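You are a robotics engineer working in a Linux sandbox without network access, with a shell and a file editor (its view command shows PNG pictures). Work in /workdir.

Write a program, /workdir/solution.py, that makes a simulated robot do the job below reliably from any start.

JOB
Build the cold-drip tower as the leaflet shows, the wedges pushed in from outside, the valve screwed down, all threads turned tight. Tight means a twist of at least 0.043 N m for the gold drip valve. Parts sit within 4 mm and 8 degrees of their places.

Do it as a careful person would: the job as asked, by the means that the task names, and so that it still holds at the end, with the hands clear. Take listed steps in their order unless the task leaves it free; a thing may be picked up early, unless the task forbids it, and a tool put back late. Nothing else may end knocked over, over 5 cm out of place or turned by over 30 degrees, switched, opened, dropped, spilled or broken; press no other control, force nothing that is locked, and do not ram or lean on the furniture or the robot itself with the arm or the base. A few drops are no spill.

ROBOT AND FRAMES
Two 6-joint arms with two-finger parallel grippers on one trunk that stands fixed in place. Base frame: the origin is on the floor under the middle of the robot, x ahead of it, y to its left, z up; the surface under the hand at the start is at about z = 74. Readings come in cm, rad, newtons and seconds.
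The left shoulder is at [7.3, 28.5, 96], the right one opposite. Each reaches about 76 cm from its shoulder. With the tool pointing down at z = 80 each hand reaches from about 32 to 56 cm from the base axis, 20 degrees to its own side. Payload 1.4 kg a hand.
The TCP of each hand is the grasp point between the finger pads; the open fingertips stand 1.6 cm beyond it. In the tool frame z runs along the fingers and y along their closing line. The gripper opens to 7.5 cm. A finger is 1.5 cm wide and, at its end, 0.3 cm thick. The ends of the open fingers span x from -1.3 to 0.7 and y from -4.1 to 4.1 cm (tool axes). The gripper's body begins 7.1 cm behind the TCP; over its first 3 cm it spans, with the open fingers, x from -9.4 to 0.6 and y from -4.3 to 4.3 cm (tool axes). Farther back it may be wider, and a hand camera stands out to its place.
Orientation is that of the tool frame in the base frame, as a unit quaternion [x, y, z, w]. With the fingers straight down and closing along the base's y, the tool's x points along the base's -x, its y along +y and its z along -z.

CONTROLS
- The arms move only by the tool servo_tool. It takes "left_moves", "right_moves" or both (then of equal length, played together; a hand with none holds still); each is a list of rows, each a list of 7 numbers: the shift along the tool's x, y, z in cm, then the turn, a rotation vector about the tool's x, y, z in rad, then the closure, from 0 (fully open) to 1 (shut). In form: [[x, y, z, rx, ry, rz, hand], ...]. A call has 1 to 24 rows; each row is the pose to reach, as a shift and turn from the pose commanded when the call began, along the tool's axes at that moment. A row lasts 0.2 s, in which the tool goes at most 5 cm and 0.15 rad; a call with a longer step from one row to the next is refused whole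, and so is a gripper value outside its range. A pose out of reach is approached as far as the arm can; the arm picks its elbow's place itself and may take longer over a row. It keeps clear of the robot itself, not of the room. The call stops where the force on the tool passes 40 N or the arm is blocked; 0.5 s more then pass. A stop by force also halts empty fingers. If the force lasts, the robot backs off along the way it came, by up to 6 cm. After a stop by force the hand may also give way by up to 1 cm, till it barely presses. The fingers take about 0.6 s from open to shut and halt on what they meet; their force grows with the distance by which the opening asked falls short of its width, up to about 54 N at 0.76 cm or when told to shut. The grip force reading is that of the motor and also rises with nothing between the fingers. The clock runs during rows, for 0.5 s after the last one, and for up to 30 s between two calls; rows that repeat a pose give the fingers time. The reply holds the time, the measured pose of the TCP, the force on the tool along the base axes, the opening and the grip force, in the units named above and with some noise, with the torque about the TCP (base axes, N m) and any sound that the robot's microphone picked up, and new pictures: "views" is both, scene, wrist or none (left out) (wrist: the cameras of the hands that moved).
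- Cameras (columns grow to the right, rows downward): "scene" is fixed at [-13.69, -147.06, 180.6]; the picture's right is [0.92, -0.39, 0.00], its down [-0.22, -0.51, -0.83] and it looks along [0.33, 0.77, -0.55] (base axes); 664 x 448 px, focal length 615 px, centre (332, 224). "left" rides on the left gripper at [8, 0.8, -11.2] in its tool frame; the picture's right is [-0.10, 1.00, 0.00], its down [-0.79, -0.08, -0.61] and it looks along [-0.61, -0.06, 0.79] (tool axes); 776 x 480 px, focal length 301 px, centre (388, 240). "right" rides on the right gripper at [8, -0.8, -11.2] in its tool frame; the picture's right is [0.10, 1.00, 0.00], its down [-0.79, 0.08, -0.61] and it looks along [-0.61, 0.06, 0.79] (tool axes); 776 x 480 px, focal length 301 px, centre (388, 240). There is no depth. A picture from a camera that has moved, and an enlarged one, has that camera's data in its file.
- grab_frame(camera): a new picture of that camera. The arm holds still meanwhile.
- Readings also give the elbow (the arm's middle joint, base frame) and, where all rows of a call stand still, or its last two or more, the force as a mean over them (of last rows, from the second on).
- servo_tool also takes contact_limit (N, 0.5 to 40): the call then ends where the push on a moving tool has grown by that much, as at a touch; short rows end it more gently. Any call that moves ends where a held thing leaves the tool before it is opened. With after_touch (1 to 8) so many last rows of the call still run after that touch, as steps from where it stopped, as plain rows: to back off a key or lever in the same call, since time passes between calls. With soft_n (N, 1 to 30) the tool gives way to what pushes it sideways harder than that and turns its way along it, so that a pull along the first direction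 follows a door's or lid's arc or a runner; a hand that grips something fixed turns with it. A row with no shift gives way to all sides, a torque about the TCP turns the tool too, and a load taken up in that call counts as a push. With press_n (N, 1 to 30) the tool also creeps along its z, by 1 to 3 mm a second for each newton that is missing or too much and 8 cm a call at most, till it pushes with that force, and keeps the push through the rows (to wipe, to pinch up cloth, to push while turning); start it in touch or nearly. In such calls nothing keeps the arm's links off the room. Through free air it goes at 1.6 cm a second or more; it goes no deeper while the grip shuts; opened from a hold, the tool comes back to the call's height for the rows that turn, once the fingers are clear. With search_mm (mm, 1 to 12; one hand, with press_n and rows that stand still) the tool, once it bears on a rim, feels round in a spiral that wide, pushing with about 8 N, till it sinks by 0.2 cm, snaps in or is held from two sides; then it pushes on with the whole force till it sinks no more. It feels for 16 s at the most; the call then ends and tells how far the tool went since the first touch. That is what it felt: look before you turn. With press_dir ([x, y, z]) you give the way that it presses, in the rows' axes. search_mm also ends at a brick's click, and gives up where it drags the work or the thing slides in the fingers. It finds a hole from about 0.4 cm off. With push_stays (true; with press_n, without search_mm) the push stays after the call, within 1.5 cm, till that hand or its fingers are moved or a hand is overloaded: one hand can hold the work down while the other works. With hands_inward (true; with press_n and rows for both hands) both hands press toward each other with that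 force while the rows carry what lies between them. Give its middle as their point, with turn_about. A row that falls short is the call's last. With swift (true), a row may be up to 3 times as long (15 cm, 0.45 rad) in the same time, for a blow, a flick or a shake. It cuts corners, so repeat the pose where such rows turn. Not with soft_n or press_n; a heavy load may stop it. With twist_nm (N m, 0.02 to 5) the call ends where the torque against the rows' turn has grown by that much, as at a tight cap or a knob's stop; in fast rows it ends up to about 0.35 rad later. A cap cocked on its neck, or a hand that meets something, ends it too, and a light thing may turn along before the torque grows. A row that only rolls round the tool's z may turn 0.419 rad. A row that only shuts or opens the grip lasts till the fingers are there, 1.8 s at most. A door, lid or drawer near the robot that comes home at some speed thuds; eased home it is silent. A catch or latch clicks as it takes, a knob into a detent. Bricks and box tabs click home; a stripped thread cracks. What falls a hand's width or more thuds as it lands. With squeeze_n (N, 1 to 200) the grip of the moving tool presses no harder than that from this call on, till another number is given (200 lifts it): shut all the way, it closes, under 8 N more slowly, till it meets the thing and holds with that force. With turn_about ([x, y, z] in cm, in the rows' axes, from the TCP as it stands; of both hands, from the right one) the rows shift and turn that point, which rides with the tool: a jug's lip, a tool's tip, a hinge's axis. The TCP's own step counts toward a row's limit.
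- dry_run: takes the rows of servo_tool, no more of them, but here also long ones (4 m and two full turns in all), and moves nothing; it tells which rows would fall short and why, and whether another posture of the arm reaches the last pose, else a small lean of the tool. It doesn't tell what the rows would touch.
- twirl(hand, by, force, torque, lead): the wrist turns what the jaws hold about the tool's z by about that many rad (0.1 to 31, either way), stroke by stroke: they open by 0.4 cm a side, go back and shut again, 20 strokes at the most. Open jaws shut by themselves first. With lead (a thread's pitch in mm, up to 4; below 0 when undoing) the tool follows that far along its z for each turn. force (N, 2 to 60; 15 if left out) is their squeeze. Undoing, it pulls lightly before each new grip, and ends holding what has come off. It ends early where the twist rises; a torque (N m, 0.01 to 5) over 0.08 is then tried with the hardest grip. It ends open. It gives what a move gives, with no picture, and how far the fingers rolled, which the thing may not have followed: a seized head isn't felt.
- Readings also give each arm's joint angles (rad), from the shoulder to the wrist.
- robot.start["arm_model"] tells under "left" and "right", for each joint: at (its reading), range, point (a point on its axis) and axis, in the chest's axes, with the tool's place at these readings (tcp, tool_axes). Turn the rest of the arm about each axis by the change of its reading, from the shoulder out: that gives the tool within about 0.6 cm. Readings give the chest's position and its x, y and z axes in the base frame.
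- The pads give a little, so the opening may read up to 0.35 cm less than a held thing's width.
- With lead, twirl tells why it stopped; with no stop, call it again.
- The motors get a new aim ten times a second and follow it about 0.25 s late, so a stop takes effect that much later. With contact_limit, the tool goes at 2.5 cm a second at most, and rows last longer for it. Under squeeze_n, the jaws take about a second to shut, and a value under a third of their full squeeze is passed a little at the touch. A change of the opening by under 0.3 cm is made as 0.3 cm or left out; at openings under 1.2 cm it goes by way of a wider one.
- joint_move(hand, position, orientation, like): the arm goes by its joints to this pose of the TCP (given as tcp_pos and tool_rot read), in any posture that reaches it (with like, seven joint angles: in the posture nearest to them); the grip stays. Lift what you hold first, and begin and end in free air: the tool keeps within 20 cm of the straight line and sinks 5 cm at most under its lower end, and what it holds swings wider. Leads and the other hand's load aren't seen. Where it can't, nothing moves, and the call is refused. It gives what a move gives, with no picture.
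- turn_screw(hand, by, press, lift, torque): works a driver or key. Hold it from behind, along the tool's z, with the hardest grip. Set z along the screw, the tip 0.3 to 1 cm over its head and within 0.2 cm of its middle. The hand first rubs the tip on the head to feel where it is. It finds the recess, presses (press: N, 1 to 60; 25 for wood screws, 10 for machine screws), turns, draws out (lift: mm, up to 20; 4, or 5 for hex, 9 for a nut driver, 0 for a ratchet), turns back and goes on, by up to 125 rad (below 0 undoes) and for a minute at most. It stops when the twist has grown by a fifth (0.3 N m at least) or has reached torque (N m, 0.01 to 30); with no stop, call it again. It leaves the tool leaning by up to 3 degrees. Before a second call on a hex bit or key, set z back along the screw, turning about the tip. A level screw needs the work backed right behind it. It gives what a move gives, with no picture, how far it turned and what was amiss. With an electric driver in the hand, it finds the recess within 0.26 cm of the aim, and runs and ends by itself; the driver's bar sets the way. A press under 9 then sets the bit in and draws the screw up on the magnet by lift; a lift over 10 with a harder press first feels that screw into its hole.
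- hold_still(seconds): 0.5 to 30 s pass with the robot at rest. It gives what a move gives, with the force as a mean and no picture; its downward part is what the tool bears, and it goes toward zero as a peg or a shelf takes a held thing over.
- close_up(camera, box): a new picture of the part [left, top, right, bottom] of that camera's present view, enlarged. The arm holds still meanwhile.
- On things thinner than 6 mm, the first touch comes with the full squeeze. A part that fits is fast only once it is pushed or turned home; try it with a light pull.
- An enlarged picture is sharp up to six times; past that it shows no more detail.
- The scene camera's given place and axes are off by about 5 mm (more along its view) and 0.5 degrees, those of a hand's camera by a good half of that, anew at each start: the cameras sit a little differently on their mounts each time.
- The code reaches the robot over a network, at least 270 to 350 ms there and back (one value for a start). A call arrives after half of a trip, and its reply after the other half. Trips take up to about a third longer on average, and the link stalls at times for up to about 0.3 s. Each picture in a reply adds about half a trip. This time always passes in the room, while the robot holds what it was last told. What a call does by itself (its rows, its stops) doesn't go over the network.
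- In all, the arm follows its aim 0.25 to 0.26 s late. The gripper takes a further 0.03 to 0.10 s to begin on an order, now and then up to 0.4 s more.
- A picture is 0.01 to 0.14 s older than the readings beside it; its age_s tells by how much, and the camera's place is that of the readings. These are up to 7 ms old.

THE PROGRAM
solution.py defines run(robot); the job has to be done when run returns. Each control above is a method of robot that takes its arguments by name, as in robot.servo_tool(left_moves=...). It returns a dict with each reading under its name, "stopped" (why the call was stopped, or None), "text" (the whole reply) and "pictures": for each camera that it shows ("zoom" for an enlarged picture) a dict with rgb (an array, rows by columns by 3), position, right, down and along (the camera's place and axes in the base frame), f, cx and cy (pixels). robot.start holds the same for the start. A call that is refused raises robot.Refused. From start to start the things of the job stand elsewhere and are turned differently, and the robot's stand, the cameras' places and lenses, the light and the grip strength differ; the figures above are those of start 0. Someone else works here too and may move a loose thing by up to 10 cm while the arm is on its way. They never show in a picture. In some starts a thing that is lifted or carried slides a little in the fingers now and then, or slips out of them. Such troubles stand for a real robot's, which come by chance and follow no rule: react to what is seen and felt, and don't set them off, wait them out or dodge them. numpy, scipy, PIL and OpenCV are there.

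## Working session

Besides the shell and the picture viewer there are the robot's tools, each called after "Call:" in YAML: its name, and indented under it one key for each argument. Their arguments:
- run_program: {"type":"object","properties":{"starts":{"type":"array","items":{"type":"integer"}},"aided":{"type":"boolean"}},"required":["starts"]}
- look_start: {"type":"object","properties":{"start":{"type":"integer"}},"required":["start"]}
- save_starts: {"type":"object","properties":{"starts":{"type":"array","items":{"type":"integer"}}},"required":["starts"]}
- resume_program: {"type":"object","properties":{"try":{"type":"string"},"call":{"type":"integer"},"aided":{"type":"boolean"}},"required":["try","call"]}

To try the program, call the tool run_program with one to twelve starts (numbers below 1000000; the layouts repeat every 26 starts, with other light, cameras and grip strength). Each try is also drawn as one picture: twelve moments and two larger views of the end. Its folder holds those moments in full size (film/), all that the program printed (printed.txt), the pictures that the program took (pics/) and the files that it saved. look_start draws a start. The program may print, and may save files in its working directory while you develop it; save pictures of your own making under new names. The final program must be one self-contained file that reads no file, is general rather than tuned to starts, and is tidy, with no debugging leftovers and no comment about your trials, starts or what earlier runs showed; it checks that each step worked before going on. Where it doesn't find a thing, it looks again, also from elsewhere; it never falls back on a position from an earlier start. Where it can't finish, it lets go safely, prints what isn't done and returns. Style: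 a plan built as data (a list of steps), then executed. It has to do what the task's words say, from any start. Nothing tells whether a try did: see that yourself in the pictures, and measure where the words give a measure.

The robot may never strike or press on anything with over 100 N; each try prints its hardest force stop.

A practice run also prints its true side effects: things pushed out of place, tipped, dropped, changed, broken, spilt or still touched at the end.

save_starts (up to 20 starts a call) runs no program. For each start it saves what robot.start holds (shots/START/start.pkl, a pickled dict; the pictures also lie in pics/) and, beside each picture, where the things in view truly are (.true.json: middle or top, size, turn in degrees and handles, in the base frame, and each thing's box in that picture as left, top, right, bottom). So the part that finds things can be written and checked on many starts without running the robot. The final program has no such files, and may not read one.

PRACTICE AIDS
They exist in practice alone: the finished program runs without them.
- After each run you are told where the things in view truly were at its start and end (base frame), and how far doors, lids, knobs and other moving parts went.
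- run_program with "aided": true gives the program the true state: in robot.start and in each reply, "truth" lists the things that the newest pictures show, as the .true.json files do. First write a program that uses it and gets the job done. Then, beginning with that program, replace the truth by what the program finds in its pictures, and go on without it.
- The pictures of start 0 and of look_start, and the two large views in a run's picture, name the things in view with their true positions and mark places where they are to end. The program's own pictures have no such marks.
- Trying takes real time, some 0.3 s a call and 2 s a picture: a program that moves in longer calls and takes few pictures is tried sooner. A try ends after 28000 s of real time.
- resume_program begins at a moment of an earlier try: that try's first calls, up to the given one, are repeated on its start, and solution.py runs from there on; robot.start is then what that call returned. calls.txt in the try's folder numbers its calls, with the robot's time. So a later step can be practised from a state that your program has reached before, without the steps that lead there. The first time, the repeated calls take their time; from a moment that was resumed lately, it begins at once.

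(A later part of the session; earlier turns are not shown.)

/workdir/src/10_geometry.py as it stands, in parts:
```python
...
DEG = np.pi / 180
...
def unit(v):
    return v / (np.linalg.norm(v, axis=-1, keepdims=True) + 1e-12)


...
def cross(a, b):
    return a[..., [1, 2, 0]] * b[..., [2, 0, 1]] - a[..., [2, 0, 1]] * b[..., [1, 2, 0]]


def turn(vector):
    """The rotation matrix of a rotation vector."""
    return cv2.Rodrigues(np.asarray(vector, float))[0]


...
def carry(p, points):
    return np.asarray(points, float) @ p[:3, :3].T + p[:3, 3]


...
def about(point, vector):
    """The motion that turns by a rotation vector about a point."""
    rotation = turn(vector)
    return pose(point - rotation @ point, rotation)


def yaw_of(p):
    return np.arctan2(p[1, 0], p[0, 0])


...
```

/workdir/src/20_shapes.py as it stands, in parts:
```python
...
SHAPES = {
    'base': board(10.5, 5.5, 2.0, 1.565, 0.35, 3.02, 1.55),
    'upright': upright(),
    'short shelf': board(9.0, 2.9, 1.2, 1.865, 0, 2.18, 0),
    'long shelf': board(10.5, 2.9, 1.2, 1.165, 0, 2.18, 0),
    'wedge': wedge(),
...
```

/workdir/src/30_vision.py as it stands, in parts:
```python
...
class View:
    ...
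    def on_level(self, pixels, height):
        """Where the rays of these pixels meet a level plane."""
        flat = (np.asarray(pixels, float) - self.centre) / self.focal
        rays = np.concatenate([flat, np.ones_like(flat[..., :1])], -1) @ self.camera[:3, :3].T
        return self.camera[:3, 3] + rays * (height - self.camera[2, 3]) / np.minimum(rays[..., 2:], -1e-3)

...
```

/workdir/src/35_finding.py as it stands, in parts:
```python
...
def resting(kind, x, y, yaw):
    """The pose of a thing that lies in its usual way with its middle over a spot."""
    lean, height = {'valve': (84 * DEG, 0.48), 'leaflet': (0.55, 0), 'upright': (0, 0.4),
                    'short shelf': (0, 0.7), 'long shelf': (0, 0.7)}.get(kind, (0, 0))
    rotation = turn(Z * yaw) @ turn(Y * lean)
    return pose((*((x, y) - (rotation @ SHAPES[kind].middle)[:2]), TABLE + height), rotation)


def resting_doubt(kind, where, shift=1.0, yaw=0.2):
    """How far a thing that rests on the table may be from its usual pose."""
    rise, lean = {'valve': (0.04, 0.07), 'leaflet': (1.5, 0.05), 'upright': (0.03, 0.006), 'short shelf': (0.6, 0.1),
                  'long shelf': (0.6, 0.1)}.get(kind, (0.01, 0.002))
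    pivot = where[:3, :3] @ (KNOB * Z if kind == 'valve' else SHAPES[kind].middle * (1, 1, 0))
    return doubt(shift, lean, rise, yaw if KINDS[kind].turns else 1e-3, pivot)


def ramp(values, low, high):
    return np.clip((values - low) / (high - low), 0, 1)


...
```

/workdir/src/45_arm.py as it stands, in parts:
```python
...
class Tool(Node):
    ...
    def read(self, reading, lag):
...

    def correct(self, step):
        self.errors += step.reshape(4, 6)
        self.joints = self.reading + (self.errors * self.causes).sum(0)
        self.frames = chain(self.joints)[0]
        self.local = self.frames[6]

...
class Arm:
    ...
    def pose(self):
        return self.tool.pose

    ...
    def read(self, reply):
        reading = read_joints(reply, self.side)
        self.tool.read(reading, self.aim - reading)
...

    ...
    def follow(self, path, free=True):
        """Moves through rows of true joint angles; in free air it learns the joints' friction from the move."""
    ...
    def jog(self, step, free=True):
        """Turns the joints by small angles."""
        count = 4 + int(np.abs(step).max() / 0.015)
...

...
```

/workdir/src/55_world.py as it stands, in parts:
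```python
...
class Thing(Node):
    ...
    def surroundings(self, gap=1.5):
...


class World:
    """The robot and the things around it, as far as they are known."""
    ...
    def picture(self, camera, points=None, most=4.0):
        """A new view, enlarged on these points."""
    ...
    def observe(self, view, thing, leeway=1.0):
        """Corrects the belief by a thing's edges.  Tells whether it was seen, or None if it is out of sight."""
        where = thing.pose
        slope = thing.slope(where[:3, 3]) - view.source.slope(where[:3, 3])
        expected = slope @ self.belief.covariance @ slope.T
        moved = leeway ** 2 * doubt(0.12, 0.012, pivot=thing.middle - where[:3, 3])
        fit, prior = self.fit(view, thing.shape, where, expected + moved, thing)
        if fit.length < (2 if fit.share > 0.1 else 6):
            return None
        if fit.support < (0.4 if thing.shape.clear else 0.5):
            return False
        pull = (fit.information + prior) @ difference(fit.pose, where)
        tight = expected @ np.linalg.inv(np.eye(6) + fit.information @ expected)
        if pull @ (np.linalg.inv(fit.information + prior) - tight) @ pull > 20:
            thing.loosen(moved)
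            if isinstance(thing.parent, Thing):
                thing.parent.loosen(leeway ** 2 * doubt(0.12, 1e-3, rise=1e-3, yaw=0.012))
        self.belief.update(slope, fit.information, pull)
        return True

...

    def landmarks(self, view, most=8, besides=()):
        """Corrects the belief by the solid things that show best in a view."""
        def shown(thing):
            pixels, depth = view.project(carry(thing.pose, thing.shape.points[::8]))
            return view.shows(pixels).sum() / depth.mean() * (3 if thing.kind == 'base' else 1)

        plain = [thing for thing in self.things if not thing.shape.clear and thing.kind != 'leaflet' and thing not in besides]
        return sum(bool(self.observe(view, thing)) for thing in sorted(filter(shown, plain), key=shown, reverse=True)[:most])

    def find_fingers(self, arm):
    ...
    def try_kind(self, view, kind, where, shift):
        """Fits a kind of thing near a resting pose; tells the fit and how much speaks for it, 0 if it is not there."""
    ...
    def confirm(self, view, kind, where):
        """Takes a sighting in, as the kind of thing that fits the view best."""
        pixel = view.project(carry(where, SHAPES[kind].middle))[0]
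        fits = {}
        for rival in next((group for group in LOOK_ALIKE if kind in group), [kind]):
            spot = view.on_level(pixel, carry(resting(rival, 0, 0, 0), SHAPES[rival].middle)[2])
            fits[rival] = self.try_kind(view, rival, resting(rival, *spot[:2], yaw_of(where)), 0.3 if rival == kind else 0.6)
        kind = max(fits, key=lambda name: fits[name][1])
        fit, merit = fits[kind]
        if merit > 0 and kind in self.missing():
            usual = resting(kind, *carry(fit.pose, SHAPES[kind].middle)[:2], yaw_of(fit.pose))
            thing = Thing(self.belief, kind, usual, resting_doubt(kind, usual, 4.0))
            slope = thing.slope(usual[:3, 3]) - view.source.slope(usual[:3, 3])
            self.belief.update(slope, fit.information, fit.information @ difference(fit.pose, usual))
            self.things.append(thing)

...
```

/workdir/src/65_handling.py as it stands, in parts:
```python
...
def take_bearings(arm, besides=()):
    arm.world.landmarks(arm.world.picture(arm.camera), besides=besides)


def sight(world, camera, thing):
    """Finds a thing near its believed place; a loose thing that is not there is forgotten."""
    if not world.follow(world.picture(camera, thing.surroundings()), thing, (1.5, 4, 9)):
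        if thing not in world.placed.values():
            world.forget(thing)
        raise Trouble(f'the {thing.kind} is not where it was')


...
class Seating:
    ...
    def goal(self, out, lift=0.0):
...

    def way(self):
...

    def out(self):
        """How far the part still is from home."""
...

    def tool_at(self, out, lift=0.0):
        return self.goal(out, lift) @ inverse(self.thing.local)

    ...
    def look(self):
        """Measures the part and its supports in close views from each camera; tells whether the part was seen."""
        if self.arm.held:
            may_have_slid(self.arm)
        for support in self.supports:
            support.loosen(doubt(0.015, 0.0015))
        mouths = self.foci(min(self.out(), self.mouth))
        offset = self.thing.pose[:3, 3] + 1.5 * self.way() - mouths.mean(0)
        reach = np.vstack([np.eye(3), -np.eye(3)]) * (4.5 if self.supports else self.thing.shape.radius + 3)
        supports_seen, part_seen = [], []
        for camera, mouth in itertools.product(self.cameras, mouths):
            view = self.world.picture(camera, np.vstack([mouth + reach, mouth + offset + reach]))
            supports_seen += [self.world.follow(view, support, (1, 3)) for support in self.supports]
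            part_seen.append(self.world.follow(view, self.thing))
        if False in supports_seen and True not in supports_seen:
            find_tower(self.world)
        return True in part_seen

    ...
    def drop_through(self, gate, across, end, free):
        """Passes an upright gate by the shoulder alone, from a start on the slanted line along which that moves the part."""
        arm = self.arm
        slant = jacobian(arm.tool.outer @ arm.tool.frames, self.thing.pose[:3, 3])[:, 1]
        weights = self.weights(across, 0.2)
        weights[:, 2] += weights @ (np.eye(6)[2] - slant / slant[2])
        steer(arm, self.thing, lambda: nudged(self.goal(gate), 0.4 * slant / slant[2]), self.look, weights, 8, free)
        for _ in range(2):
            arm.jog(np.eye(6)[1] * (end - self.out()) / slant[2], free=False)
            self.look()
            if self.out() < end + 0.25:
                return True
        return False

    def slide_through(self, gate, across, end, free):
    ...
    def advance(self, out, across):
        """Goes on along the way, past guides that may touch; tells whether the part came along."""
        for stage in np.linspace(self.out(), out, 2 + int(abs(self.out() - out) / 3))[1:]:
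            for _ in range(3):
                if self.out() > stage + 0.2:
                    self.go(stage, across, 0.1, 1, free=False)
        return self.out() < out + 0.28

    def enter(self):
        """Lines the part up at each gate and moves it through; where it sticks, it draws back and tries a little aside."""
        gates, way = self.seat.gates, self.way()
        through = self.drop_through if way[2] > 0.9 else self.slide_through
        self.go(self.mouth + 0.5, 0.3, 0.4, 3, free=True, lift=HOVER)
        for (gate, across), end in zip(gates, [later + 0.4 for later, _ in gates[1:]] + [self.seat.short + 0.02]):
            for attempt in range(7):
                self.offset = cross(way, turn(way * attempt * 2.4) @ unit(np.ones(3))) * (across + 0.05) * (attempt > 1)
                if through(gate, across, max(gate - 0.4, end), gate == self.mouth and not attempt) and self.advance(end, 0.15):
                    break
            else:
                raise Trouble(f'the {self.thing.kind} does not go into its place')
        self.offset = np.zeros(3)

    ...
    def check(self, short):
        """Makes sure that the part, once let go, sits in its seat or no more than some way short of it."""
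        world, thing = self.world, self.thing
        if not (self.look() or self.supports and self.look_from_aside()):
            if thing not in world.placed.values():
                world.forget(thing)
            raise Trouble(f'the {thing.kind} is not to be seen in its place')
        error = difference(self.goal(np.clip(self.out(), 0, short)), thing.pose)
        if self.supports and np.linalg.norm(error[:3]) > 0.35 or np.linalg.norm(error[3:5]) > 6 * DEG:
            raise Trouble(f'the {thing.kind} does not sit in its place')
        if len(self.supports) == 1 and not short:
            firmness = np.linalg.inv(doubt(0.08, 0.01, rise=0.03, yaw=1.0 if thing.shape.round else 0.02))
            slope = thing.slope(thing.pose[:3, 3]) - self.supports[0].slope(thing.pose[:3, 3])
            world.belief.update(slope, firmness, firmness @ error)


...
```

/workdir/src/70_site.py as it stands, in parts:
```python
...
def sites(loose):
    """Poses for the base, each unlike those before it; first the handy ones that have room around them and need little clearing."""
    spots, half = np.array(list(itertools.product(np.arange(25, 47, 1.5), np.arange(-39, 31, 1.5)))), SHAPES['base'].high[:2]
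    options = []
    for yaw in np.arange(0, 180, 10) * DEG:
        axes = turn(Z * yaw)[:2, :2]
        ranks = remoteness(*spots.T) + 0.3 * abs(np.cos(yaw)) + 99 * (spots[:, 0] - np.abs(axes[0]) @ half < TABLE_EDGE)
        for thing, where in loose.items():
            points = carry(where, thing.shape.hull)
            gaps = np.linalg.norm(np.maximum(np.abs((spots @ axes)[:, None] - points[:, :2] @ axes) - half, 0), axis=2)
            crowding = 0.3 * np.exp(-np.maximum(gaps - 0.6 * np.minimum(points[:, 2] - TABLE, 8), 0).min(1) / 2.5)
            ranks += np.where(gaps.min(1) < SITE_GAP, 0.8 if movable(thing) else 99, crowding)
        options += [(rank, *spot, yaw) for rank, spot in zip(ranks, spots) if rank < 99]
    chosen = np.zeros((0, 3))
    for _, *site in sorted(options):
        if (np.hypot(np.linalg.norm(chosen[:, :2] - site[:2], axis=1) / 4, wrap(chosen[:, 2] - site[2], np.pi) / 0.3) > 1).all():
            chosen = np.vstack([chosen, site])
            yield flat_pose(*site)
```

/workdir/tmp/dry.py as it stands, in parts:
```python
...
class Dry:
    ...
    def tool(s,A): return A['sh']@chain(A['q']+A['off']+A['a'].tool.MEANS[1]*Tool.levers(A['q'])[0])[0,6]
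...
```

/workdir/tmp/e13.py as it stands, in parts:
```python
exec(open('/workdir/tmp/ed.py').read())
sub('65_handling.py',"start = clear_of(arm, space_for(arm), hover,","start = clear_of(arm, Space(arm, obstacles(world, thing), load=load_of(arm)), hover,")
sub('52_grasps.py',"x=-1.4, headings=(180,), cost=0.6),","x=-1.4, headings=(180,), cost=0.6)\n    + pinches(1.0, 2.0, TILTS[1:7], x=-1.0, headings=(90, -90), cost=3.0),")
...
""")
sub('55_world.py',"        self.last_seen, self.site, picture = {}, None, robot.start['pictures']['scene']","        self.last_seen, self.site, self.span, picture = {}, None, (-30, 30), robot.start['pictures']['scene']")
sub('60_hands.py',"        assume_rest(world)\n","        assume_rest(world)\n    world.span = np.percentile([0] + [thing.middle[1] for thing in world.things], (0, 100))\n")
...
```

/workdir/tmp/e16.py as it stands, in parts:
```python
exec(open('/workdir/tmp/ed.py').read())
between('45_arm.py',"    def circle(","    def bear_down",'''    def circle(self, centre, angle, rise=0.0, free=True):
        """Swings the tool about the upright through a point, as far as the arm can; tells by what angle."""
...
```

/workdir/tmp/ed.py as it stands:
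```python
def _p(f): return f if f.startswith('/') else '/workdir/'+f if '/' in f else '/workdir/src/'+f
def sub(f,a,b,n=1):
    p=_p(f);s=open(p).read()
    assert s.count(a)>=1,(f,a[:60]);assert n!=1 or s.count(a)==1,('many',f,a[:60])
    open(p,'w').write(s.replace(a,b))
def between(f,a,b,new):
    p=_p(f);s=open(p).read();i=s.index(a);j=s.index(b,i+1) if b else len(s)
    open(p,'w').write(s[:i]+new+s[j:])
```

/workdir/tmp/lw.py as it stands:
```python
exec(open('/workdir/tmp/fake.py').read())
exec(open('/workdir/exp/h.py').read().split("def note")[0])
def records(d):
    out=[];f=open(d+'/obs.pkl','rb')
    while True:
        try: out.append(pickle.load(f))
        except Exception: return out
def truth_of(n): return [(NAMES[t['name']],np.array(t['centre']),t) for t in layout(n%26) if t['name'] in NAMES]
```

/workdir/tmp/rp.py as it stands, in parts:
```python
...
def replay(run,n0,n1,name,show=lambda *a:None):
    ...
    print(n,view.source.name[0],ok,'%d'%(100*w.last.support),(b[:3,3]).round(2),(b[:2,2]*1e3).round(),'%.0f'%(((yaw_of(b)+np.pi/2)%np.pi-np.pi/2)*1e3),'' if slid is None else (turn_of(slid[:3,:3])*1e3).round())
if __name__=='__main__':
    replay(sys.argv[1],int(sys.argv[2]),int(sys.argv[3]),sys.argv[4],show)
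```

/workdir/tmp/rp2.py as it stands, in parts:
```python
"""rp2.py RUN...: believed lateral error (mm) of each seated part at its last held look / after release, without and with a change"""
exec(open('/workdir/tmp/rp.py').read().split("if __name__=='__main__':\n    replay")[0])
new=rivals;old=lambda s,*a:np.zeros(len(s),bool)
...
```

View /workdir/tmp/v.png

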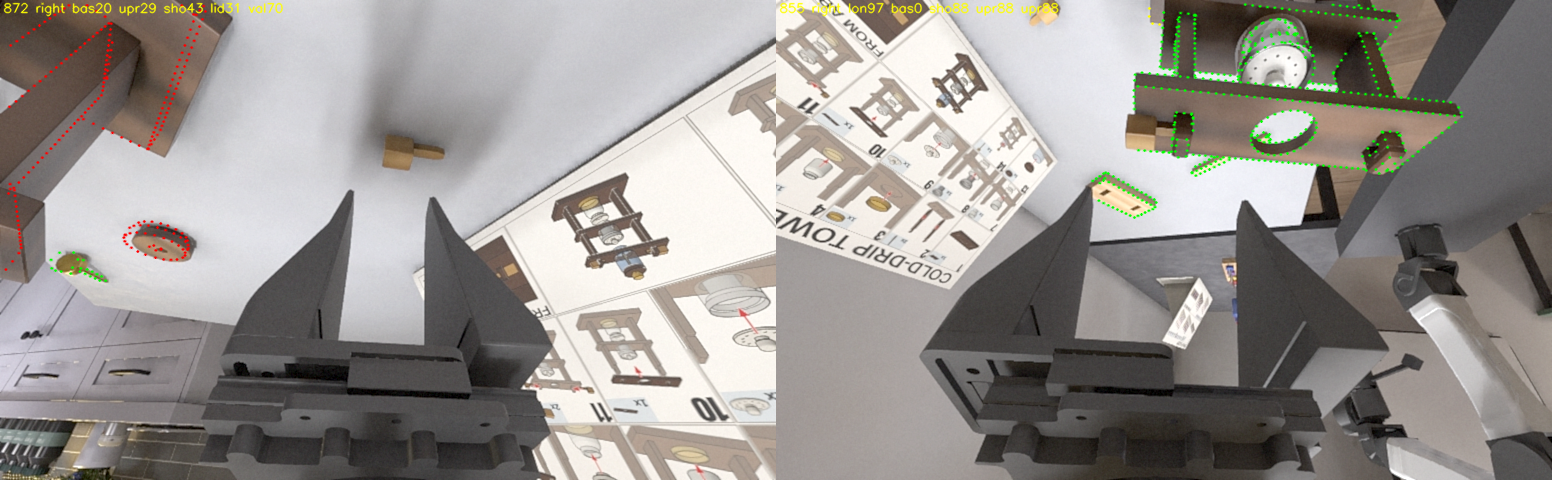

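```bash
cd /workdir && python3 tmp/ov.py 031_start4 857 881 900 >/dev/null; cp tmp/v.png tmp/v1.png; python3 tmp/ov.py 031_start6 608 611 615; python3 -c "
from PIL import Image
a,b=Image.open('/workdir/tmp/v1.png'),Image.open('/workdir/tmp/v.png');c=Image.new('RGB',(a.width,a.height+b.height));c.paste(a);c.paste(b,(0,a.height));w,h=a.width//2,a.height//2
d=Image.new('RGB',(3*w,2*h))
for k,im in enumerate((a,b)):
  for i in range(3): d.paste(im.crop(((i%2)*w,(i//2)*h,(i%2+1)*w,(i//2+1)*h)),(i*w,k*h))
d.save('/workdir/tmp/v.png')"; sed -n 50,166p src/52_grasps.py
```

```text
UPRIGHTS = ('first upright', 'second upright')
Seat = namedtuple('Seat', 'name kind on local gates way short', defaults=(Z, 0.0))
Seat.__doc__ = """A part's place: its pose in the frames of the parts it sits on, and the way out of it.  Each gate is a
distance along that way where the fit gets narrower, with the error that may be left there; short is where it is let go."""


def seat_pose(seat, poses, out=0.0):
    """The pose of a part some way out of its seat; poses maps the names of the parts in place to their poses."""
    local = seat.local @ pose(out * seat.way)
    if seat.on == UPRIGHTS:
        a, b = (carry(poses[name], local[:3, 3]) for name in UPRIGHTS)
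        return pose((a + b) / 2, turn(Z * np.arctan2(b[1] - a[1], b[0] - a[0])))
    if len(seat.on) == 2:
        shelf, post = (poses[name] for name in seat.on)
        local = shifted(local, carry(inverse(shelf) @ post, (UPPER_SHOULDER + 1.6) * Z) * (1, 1, 0))
    return poses[seat.on[0]] @ local if seat.on else local


def on_table(kind, x, y, yaw):
    where = resting(kind, x, y, yaw)
    where[2, 3] = TABLE if kind != 'valve' else where[2, 3]
    return Seat('the table', kind, (), where, ((0.3, 0.4),), where[2, :3])


def turns_of(kind):
    """The turns about its own axis that leave a part as it was."""
    count = 24 if SHAPES[kind].round else KINDS[kind].turns
    return np.array([flat_pose(0, 0, 2 * np.pi * i / count, 0) for i in range(count)])


def opening_for(grasp, letting_go=False):
    return min(grasp.width + (0.8 if letting_go else grasp.spare), FULL_OPENING)


def backed(tools, distance):
    return tools @ pose(-distance * Z)


def grasp_costs(arm, kind, grasps, stations, things, letting_go=False):
    """What each grasp and turn costs for a part that passes some poses and is taken or left at the first of them.

    things maps obstacles to their poses."""
    tools = np.array(stations) @ (turns_of(kind) @ np.array([grasp.tool for grasp in grasps])[:, None])[:, :, None]
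    joints = arm.solve(np.concatenate([tools, backed(tools[:, :, :1], STANDOFF / 2), backed(tools[:, :, :1], STANDOFF)], 2))
    margin, room = arm.margin(joints).min(2), np.full(tools.shape[:2], -1.0)
    for i, grasp in enumerate(grasps):
        possible = margin[i] > -0.05
        if possible.any():
            space = Space(arm, things, opening_for(grasp, letting_go))
            room[i, possible] = space.clearance(joints[i, possible], 2.5, wary=True).reshape(possible.sum(), -1).min(1)
    costs = 6 * np.exp(-np.maximum(room, -1) / 0.35) + 4 * np.exp(-np.maximum(margin, -0.2) / 0.06) + [[grasp.cost / 2] for grasp in grasps]
    for snag in arm.snags:
        unlike = (tools[:, :, 0] - snag)[..., :3, :] * (2, 2, 2, 0.15)
        costs += 3 * np.exp(-(unlike ** 2).sum((2, 3)))
    return costs


def taking_costs(arm, thing, where, things):
    return grasp_costs(arm, thing.kind, GRASPS[thing.kind], [where, shifted(where, 3 * Z)], things)


def giving_costs(arm, seat, poses, things, grasps=None):
    stations = [seat_pose(seat, poses, out) for out in np.linspace(seat.short, seat.gates[0][0] + 0.5, 3)]
    stations.append(shifted(stations[-1], HOVER * Z))
    return grasp_costs(arm, seat.kind, grasps or GRASPS[seat.kind], stations, things, letting_go=True)


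def clamping_costs(arm, wedge, things):
    return grasp_costs(arm, 'wedge', CLAMPS, [wedge], things)[:, 0]


def best_stroke(arms, valve, things):
    """The cost, the arm, the grasp and the angle of the best way to turn the knob of a valve at a pose."""
    options, step = [], 10
    for arm, tilt in itertools.product(arms, (10, 20, 30, 40, 50, 60)):
        grasps = pinches(7.45, 2.6, [tilt], headings=range(0, -480, -step))
        tools = valve @ np.array([grasp.tool for grasp in grasps])
        joints = arm.solve(np.array([tools, pose(0.8 * Z) @ tools, backed(tools, 3.0)]))
        margin = arm.margin(joints).min(0)
        fine = margin > 0.1
        if fine.any():
            fine[fine] = Space(arm, things, KNOB_OPENING).clearance(joints[0, fine]) > 1.5
        for first in range(360 // step):
            span = max(np.cumprod(fine[first:first + 13]).sum() - 1, 0) * step
            options.append((240 / (span + 10) + tilt / 60 - min(margin[first], 0.4), arm, grasps[first], span * DEG))
    return min(options, key=lambda option: option[0])


Move = namedtuple('Move', 'cost arm grasp turn')
TOO_COSTLY = 7.0


def best_move(arms, kind, taking, giving):
    """The best arm, grasp and turn to take a part with, from each arm's costs at the two ends."""
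    totals = np.array([a.min(1) + b.min(1) for a, b in zip(taking, giving)])
    side, grasp = np.unravel_index(totals.argmin(), totals.shape)
    return Move(totals.min(), arms[side], GRASPS[kind][grasp], turns_of(kind)[taking[side][grasp].argmin()])


SEATS = {seat.name: seat for seat in (
    Seat('first upright', 'upright', ('base',), pose((-SLOT_AT, 0, 0.4)), ((1.6, 0.07),)),
    Seat('second upright', 'upright', ('base',), pose((SLOT_AT, 0, 0.4)), ((1.6, 0.07),)),
    Seat('dish', 'dish', ('base',), pose(1.55 * Z), ((0.45, 0.09),)),
    Seat('carafe', 'carafe', ('dish',), pose(0.4 * Z), ((1.1, 0.12),)),
    Seat('collar', 'collar', ('carafe',), pose(5.4 * Z), ((0.8, 0.07),)),
    Seat('short shelf', 'short shelf', UPRIGHTS, pose(LOWER_SHOULDER * Z), ((12.6, 0.09), (9.5, 0.1))),
    Seat('brewing glass', 'brewing glass', ('short shelf',), pose(-1.4 * Z), ((2.6, 0.15),)),
    Seat('basket', 'basket', ('brewing glass',), pose(1.46 * Z), ((3.84, 0.25), (1.04, 0.12))),
    Seat('spreader', 'spreader', ('basket',), pose(4.05 * Z), ((0.65, 0.12),)),
    Seat('long shelf', 'long shelf', UPRIGHTS, pose(UPPER_SHOULDER * Z), ((3.1, 0.09),)),
    Seat('first wedge', 'wedge', ('long shelf', 'first upright'), flat_pose(-0.6, 0, 0, 1.28), ((2.4, 0.07),), -X, 1.0),
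    Seat('second wedge', 'wedge', ('long shelf', 'second upright'), flat_pose(0.6, 0, np.pi, 1.28), ((2.4, 0.07),), -X, 1.0),
    Seat('blue glass', 'blue glass', ('long shelf',), pose(-1.4 * Z), ((2.6, 0.15),)),
    Seat('lid', 'lid', ('blue glass',), pose(6.78 * Z), ((0.72, 0.06),)),
    Seat('valve', 'valve', ('lid',), pose(-5.18 * Z), ((6.95, 0.1),), Z, 0.25),
)}
```

View /workdir/tmp/v.png

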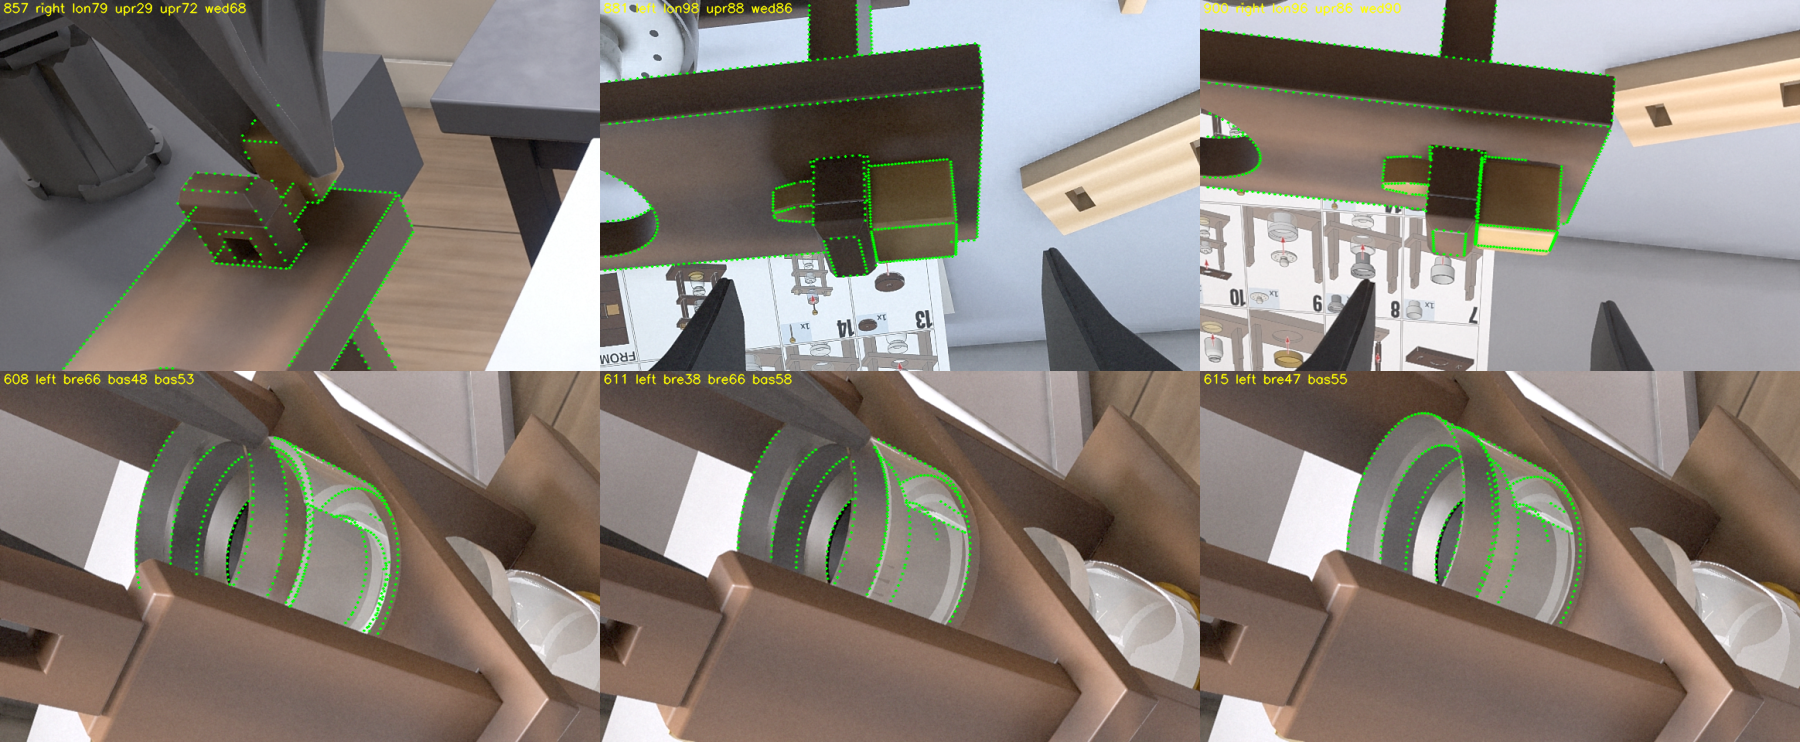

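```bash
cd /workdir && python3 - <<'E'
exec(open('/workdir/tmp/ed.py').read())
sub('35_finding.py','''def ramp(values''','''def readings(kind, where):
    """A pose, and for a wedge the three others that its head alone would allow."""
    return [about(carry(where, -X), Z * quarter * np.pi / 2) @ where for quarter in range(4 if kind == 'wedge' else 1)]


def ramp(values''')
sub('55_world.py','''        fits = {}
        for rival in next((group for group in LOOK_ALIKE if kind in group), [kind]):
            spot = view.on_level(pixel, carry(resting(rival, 0, 0, 0), SHAPES[rival].middle)[2])
            fits[rival] = self.try_kind(view, rival, resting(rival, *spot[:2], yaw_of(where)), 0.3 if rival == kind else 0.6)
        kind = max(fits, key=lambda name: fits[name][1])
        fit, merit = fits[kind]
''','''        options = []
        for rival in next((group for group in LOOK_ALIKE if kind in group), [kind]):
            spot = view.on_level(pixel, carry(resting(rival, 0, 0, 0), SHAPES[rival].middle)[2])
            for start in readings(rival, resting(rival, *spot[:2], yaw_of(where))):
                options.append((rival, *self.try_kind(view, rival, start, 0.3 if rival == kind else 0.6)))
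        kind, fit, merit = max(options, key=lambda option: option[2])
''')
sub('55_world.py','''        if fit.support < (0.4 if thing.shape.clear else 0.5):
''','''        if fit.support < (0.4 if thing.shape.clear or thing.kind == 'basket' else 0.5) + 0.06 * (leeway > 2):
''')
sub('55_world.py','''    def landmarks(self, view, most=8, besides=()):
        """Corrects the belief by the solid things that show best in a view."""
''','''    def misread(self, view, thing):
        """Whether a loose thing fits a view clearly better if it points another way."""
        first, *others = (self.fit(view, thing.shape, start, resting_doubt(thing.kind, start, 0.2, 0.05), thing)[0]
                          for start in readings(thing.kind, thing.pose))
        return any(fit.support > first.support + 0.1 and fit.support * fit.length > 1.1 * first.support * first.length for fit in others)

    def landmarks(self, view, most=8, besides=()):
        """Corrects the belief by the solid things that show best in a view; tells whether most were where they should be."""
''')
sub('55_world.py','''        return sum(bool(self.observe(view, thing)) for thing in sorted(filter(shown, plain), key=shown, reverse=True)[:most])
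''','''        seen = [self.observe(view, thing) for thing in sorted(filter(shown, plain), key=shown, reverse=True)[:most]]
        return seen.count(False) <= max(seen.count(True), 1)
''')
sub('45_arm.py','''    def correct(self, step):
        self.errors +=''','''    def unsettle(self, angle):
        """Allows for more slack in the joints than usual."""
        slack = slice(self.part.stop - 6, self.part.stop)
        self.belief.covariance[slack, slack] += angle ** 2 * np.eye(6)

    def correct(self, step):
        self.errors +=''')
sub('65_handling.py','''    arm.world.landmarks(arm.world.picture(arm.camera), besides=besides)
''','''    """Makes sure of where a hand is by the things that its camera sees."""
    view = arm.world.picture(arm.camera)
    if not arm.world.landmarks(view, besides=besides):
        arm.tool.unsettle(0.015)
        arm.world.landmarks(view, besides=besides)
''')
sub('65_handling.py','''    if not world.follow(world.picture(camera, thing.surroundings()), thing, (1.5, 4, 9)):
        if thing not in world.placed.values():
''','''    view, loose = world.picture(camera, thing.surroundings()), thing not in world.placed.values()
    if not world.follow(view, thing, (1.5, 4, 9)) or loose and world.misread(view, thing):
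        if loose:
''')
sub('65_handling.py','''    def tool_at(self, out''','''    def aside(self):
        """How far the part is from the line along which it is to go home."""
        return np.linalg.norm(cross(self.thing.pose[:3, 3] - self.goal(0)[:3, 3], self.way()))

    def tool_at(self, out''')
sub('65_handling.py','''self.world.follow(view, support, (1, 3)) for''','''self.world.follow(view, support, (1,) if support.shape.clear else (1, 3)) for''')
sub('65_handling.py','''        for _ in range(2):
            arm.jog(np.eye(6)[1] * (end - self.out()) / slant[2], free=False)
            self.look()
            if self.out() < end + 0.25:
                return True
        return False
''','''        for beyond in (0.0, 0.0, 0.4):
            if not beyond or self.out() < gate - 0.07:
                arm.jog(np.eye(6)[1] * (end - beyond - self.out()) / slant[2], free=False)
                self.look()
            if self.out() < end + 0.25:
                return True
        return False
''')
sub('65_handling.py','''        return self.out() < out + 0.28

''','''        return self.out() < out + 0.28 and self.aside() < 0.8

''')
sub('65_handling.py','''            for attempt in range(7):
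                self.offset = cross(way, turn(way * attempt * 2.4) @ unit(np.ones(3))) * (across + 0.05) * (attempt > 1)
                if through(gate, across, max(gate - 0.4, end), gate == self.mouth and not attempt) and self.advance(end, 0.15):
                    break
''','''            for attempt in range(8):
                spread = min(across + 0.06, 0.16) * np.sqrt(max(attempt - 1, 0))
                self.offset = spread * turn(way * attempt * 2.4) @ unit(cross(way, np.ones(3)))
                passed = through(gate, across, max(gate - 0.4, end), gate == self.mouth and not attempt) and self.advance(end, 0.15)
                if passed or not self.supports and self.out() < 0.8:
                    break
''')
sub('65_handling.py','''        if self.supports and np.linalg.norm(error[:3]) > 0.35 or np.linalg.norm(error[3:5]) > 6 * DEG:
''','''        astray = abs(error[:3] @ self.way()) > 0.32 or self.aside() > (0.7 if self.mouth > 2 else 0.35)
        if self.supports and astray or np.linalg.norm(error[3:5]) > 6 * DEG:
''')
E
grep -n "landmarks" src/*.py | cut -c1-120; cat > tmp/t1.py <<'E'
exec(open('/workdir/tmp/rp.py').read().split("if __name__=='__main__':\n    replay")[0])
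def sh(n,view,ok,w,part,rel,slid): pass
_F=World.follow
def F(w,view,t,*a):
    r=_F(w,view,t,*a)
    if t.kind=='wedge' and t.parent is None and r: print(view.n,'%d'%(w.last.support*100),w.misread(view,t),end='; ')
    return r
World.follow=F
for run,a,b,n in (('031_start7',867,882,'second wedge'),('031_start7',789,811,'first wedge')): replay(run,a,b,n,sh);print()
E
python3 tmp/t1.py; grep -n "start7\|sys.argv" tmp/fake.py tmp/s6.py | head -5; ls runs/031_start7/w_* | head -3
```

```text
src/55_world.py:142:    def landmarks(self, view, most=8, besides=()):
src/55_world.py:235:        self.landmarks(whole)
src/65_handling.py:40:    if not arm.world.landmarks(view, besides=besides):
src/65_handling.py:42:        arm.world.landmarks(view, besides=besides)
873 59 True; 875 61 True; 877 60 True; 879 63 True; 881 52 True; 
798 70 False; 800 71 False; 802 67 False; 804 83 False; 806 85 False; 808 82 False; 810 83 False; 
tmp/s6.py:16:views=eval(sys.argv[1]);S=list(map(int,sys.argv[2:])) or [1,2,3,6,8,9,11,12,14,19]
runs/031_start7/w_0119_look-over-the-table_138.3.pkl
runs/031_start7/w_0120_choose-the-site_155.4.pkl
runs/031_start7/w_0186_set-the-base_282.1.pkl
```

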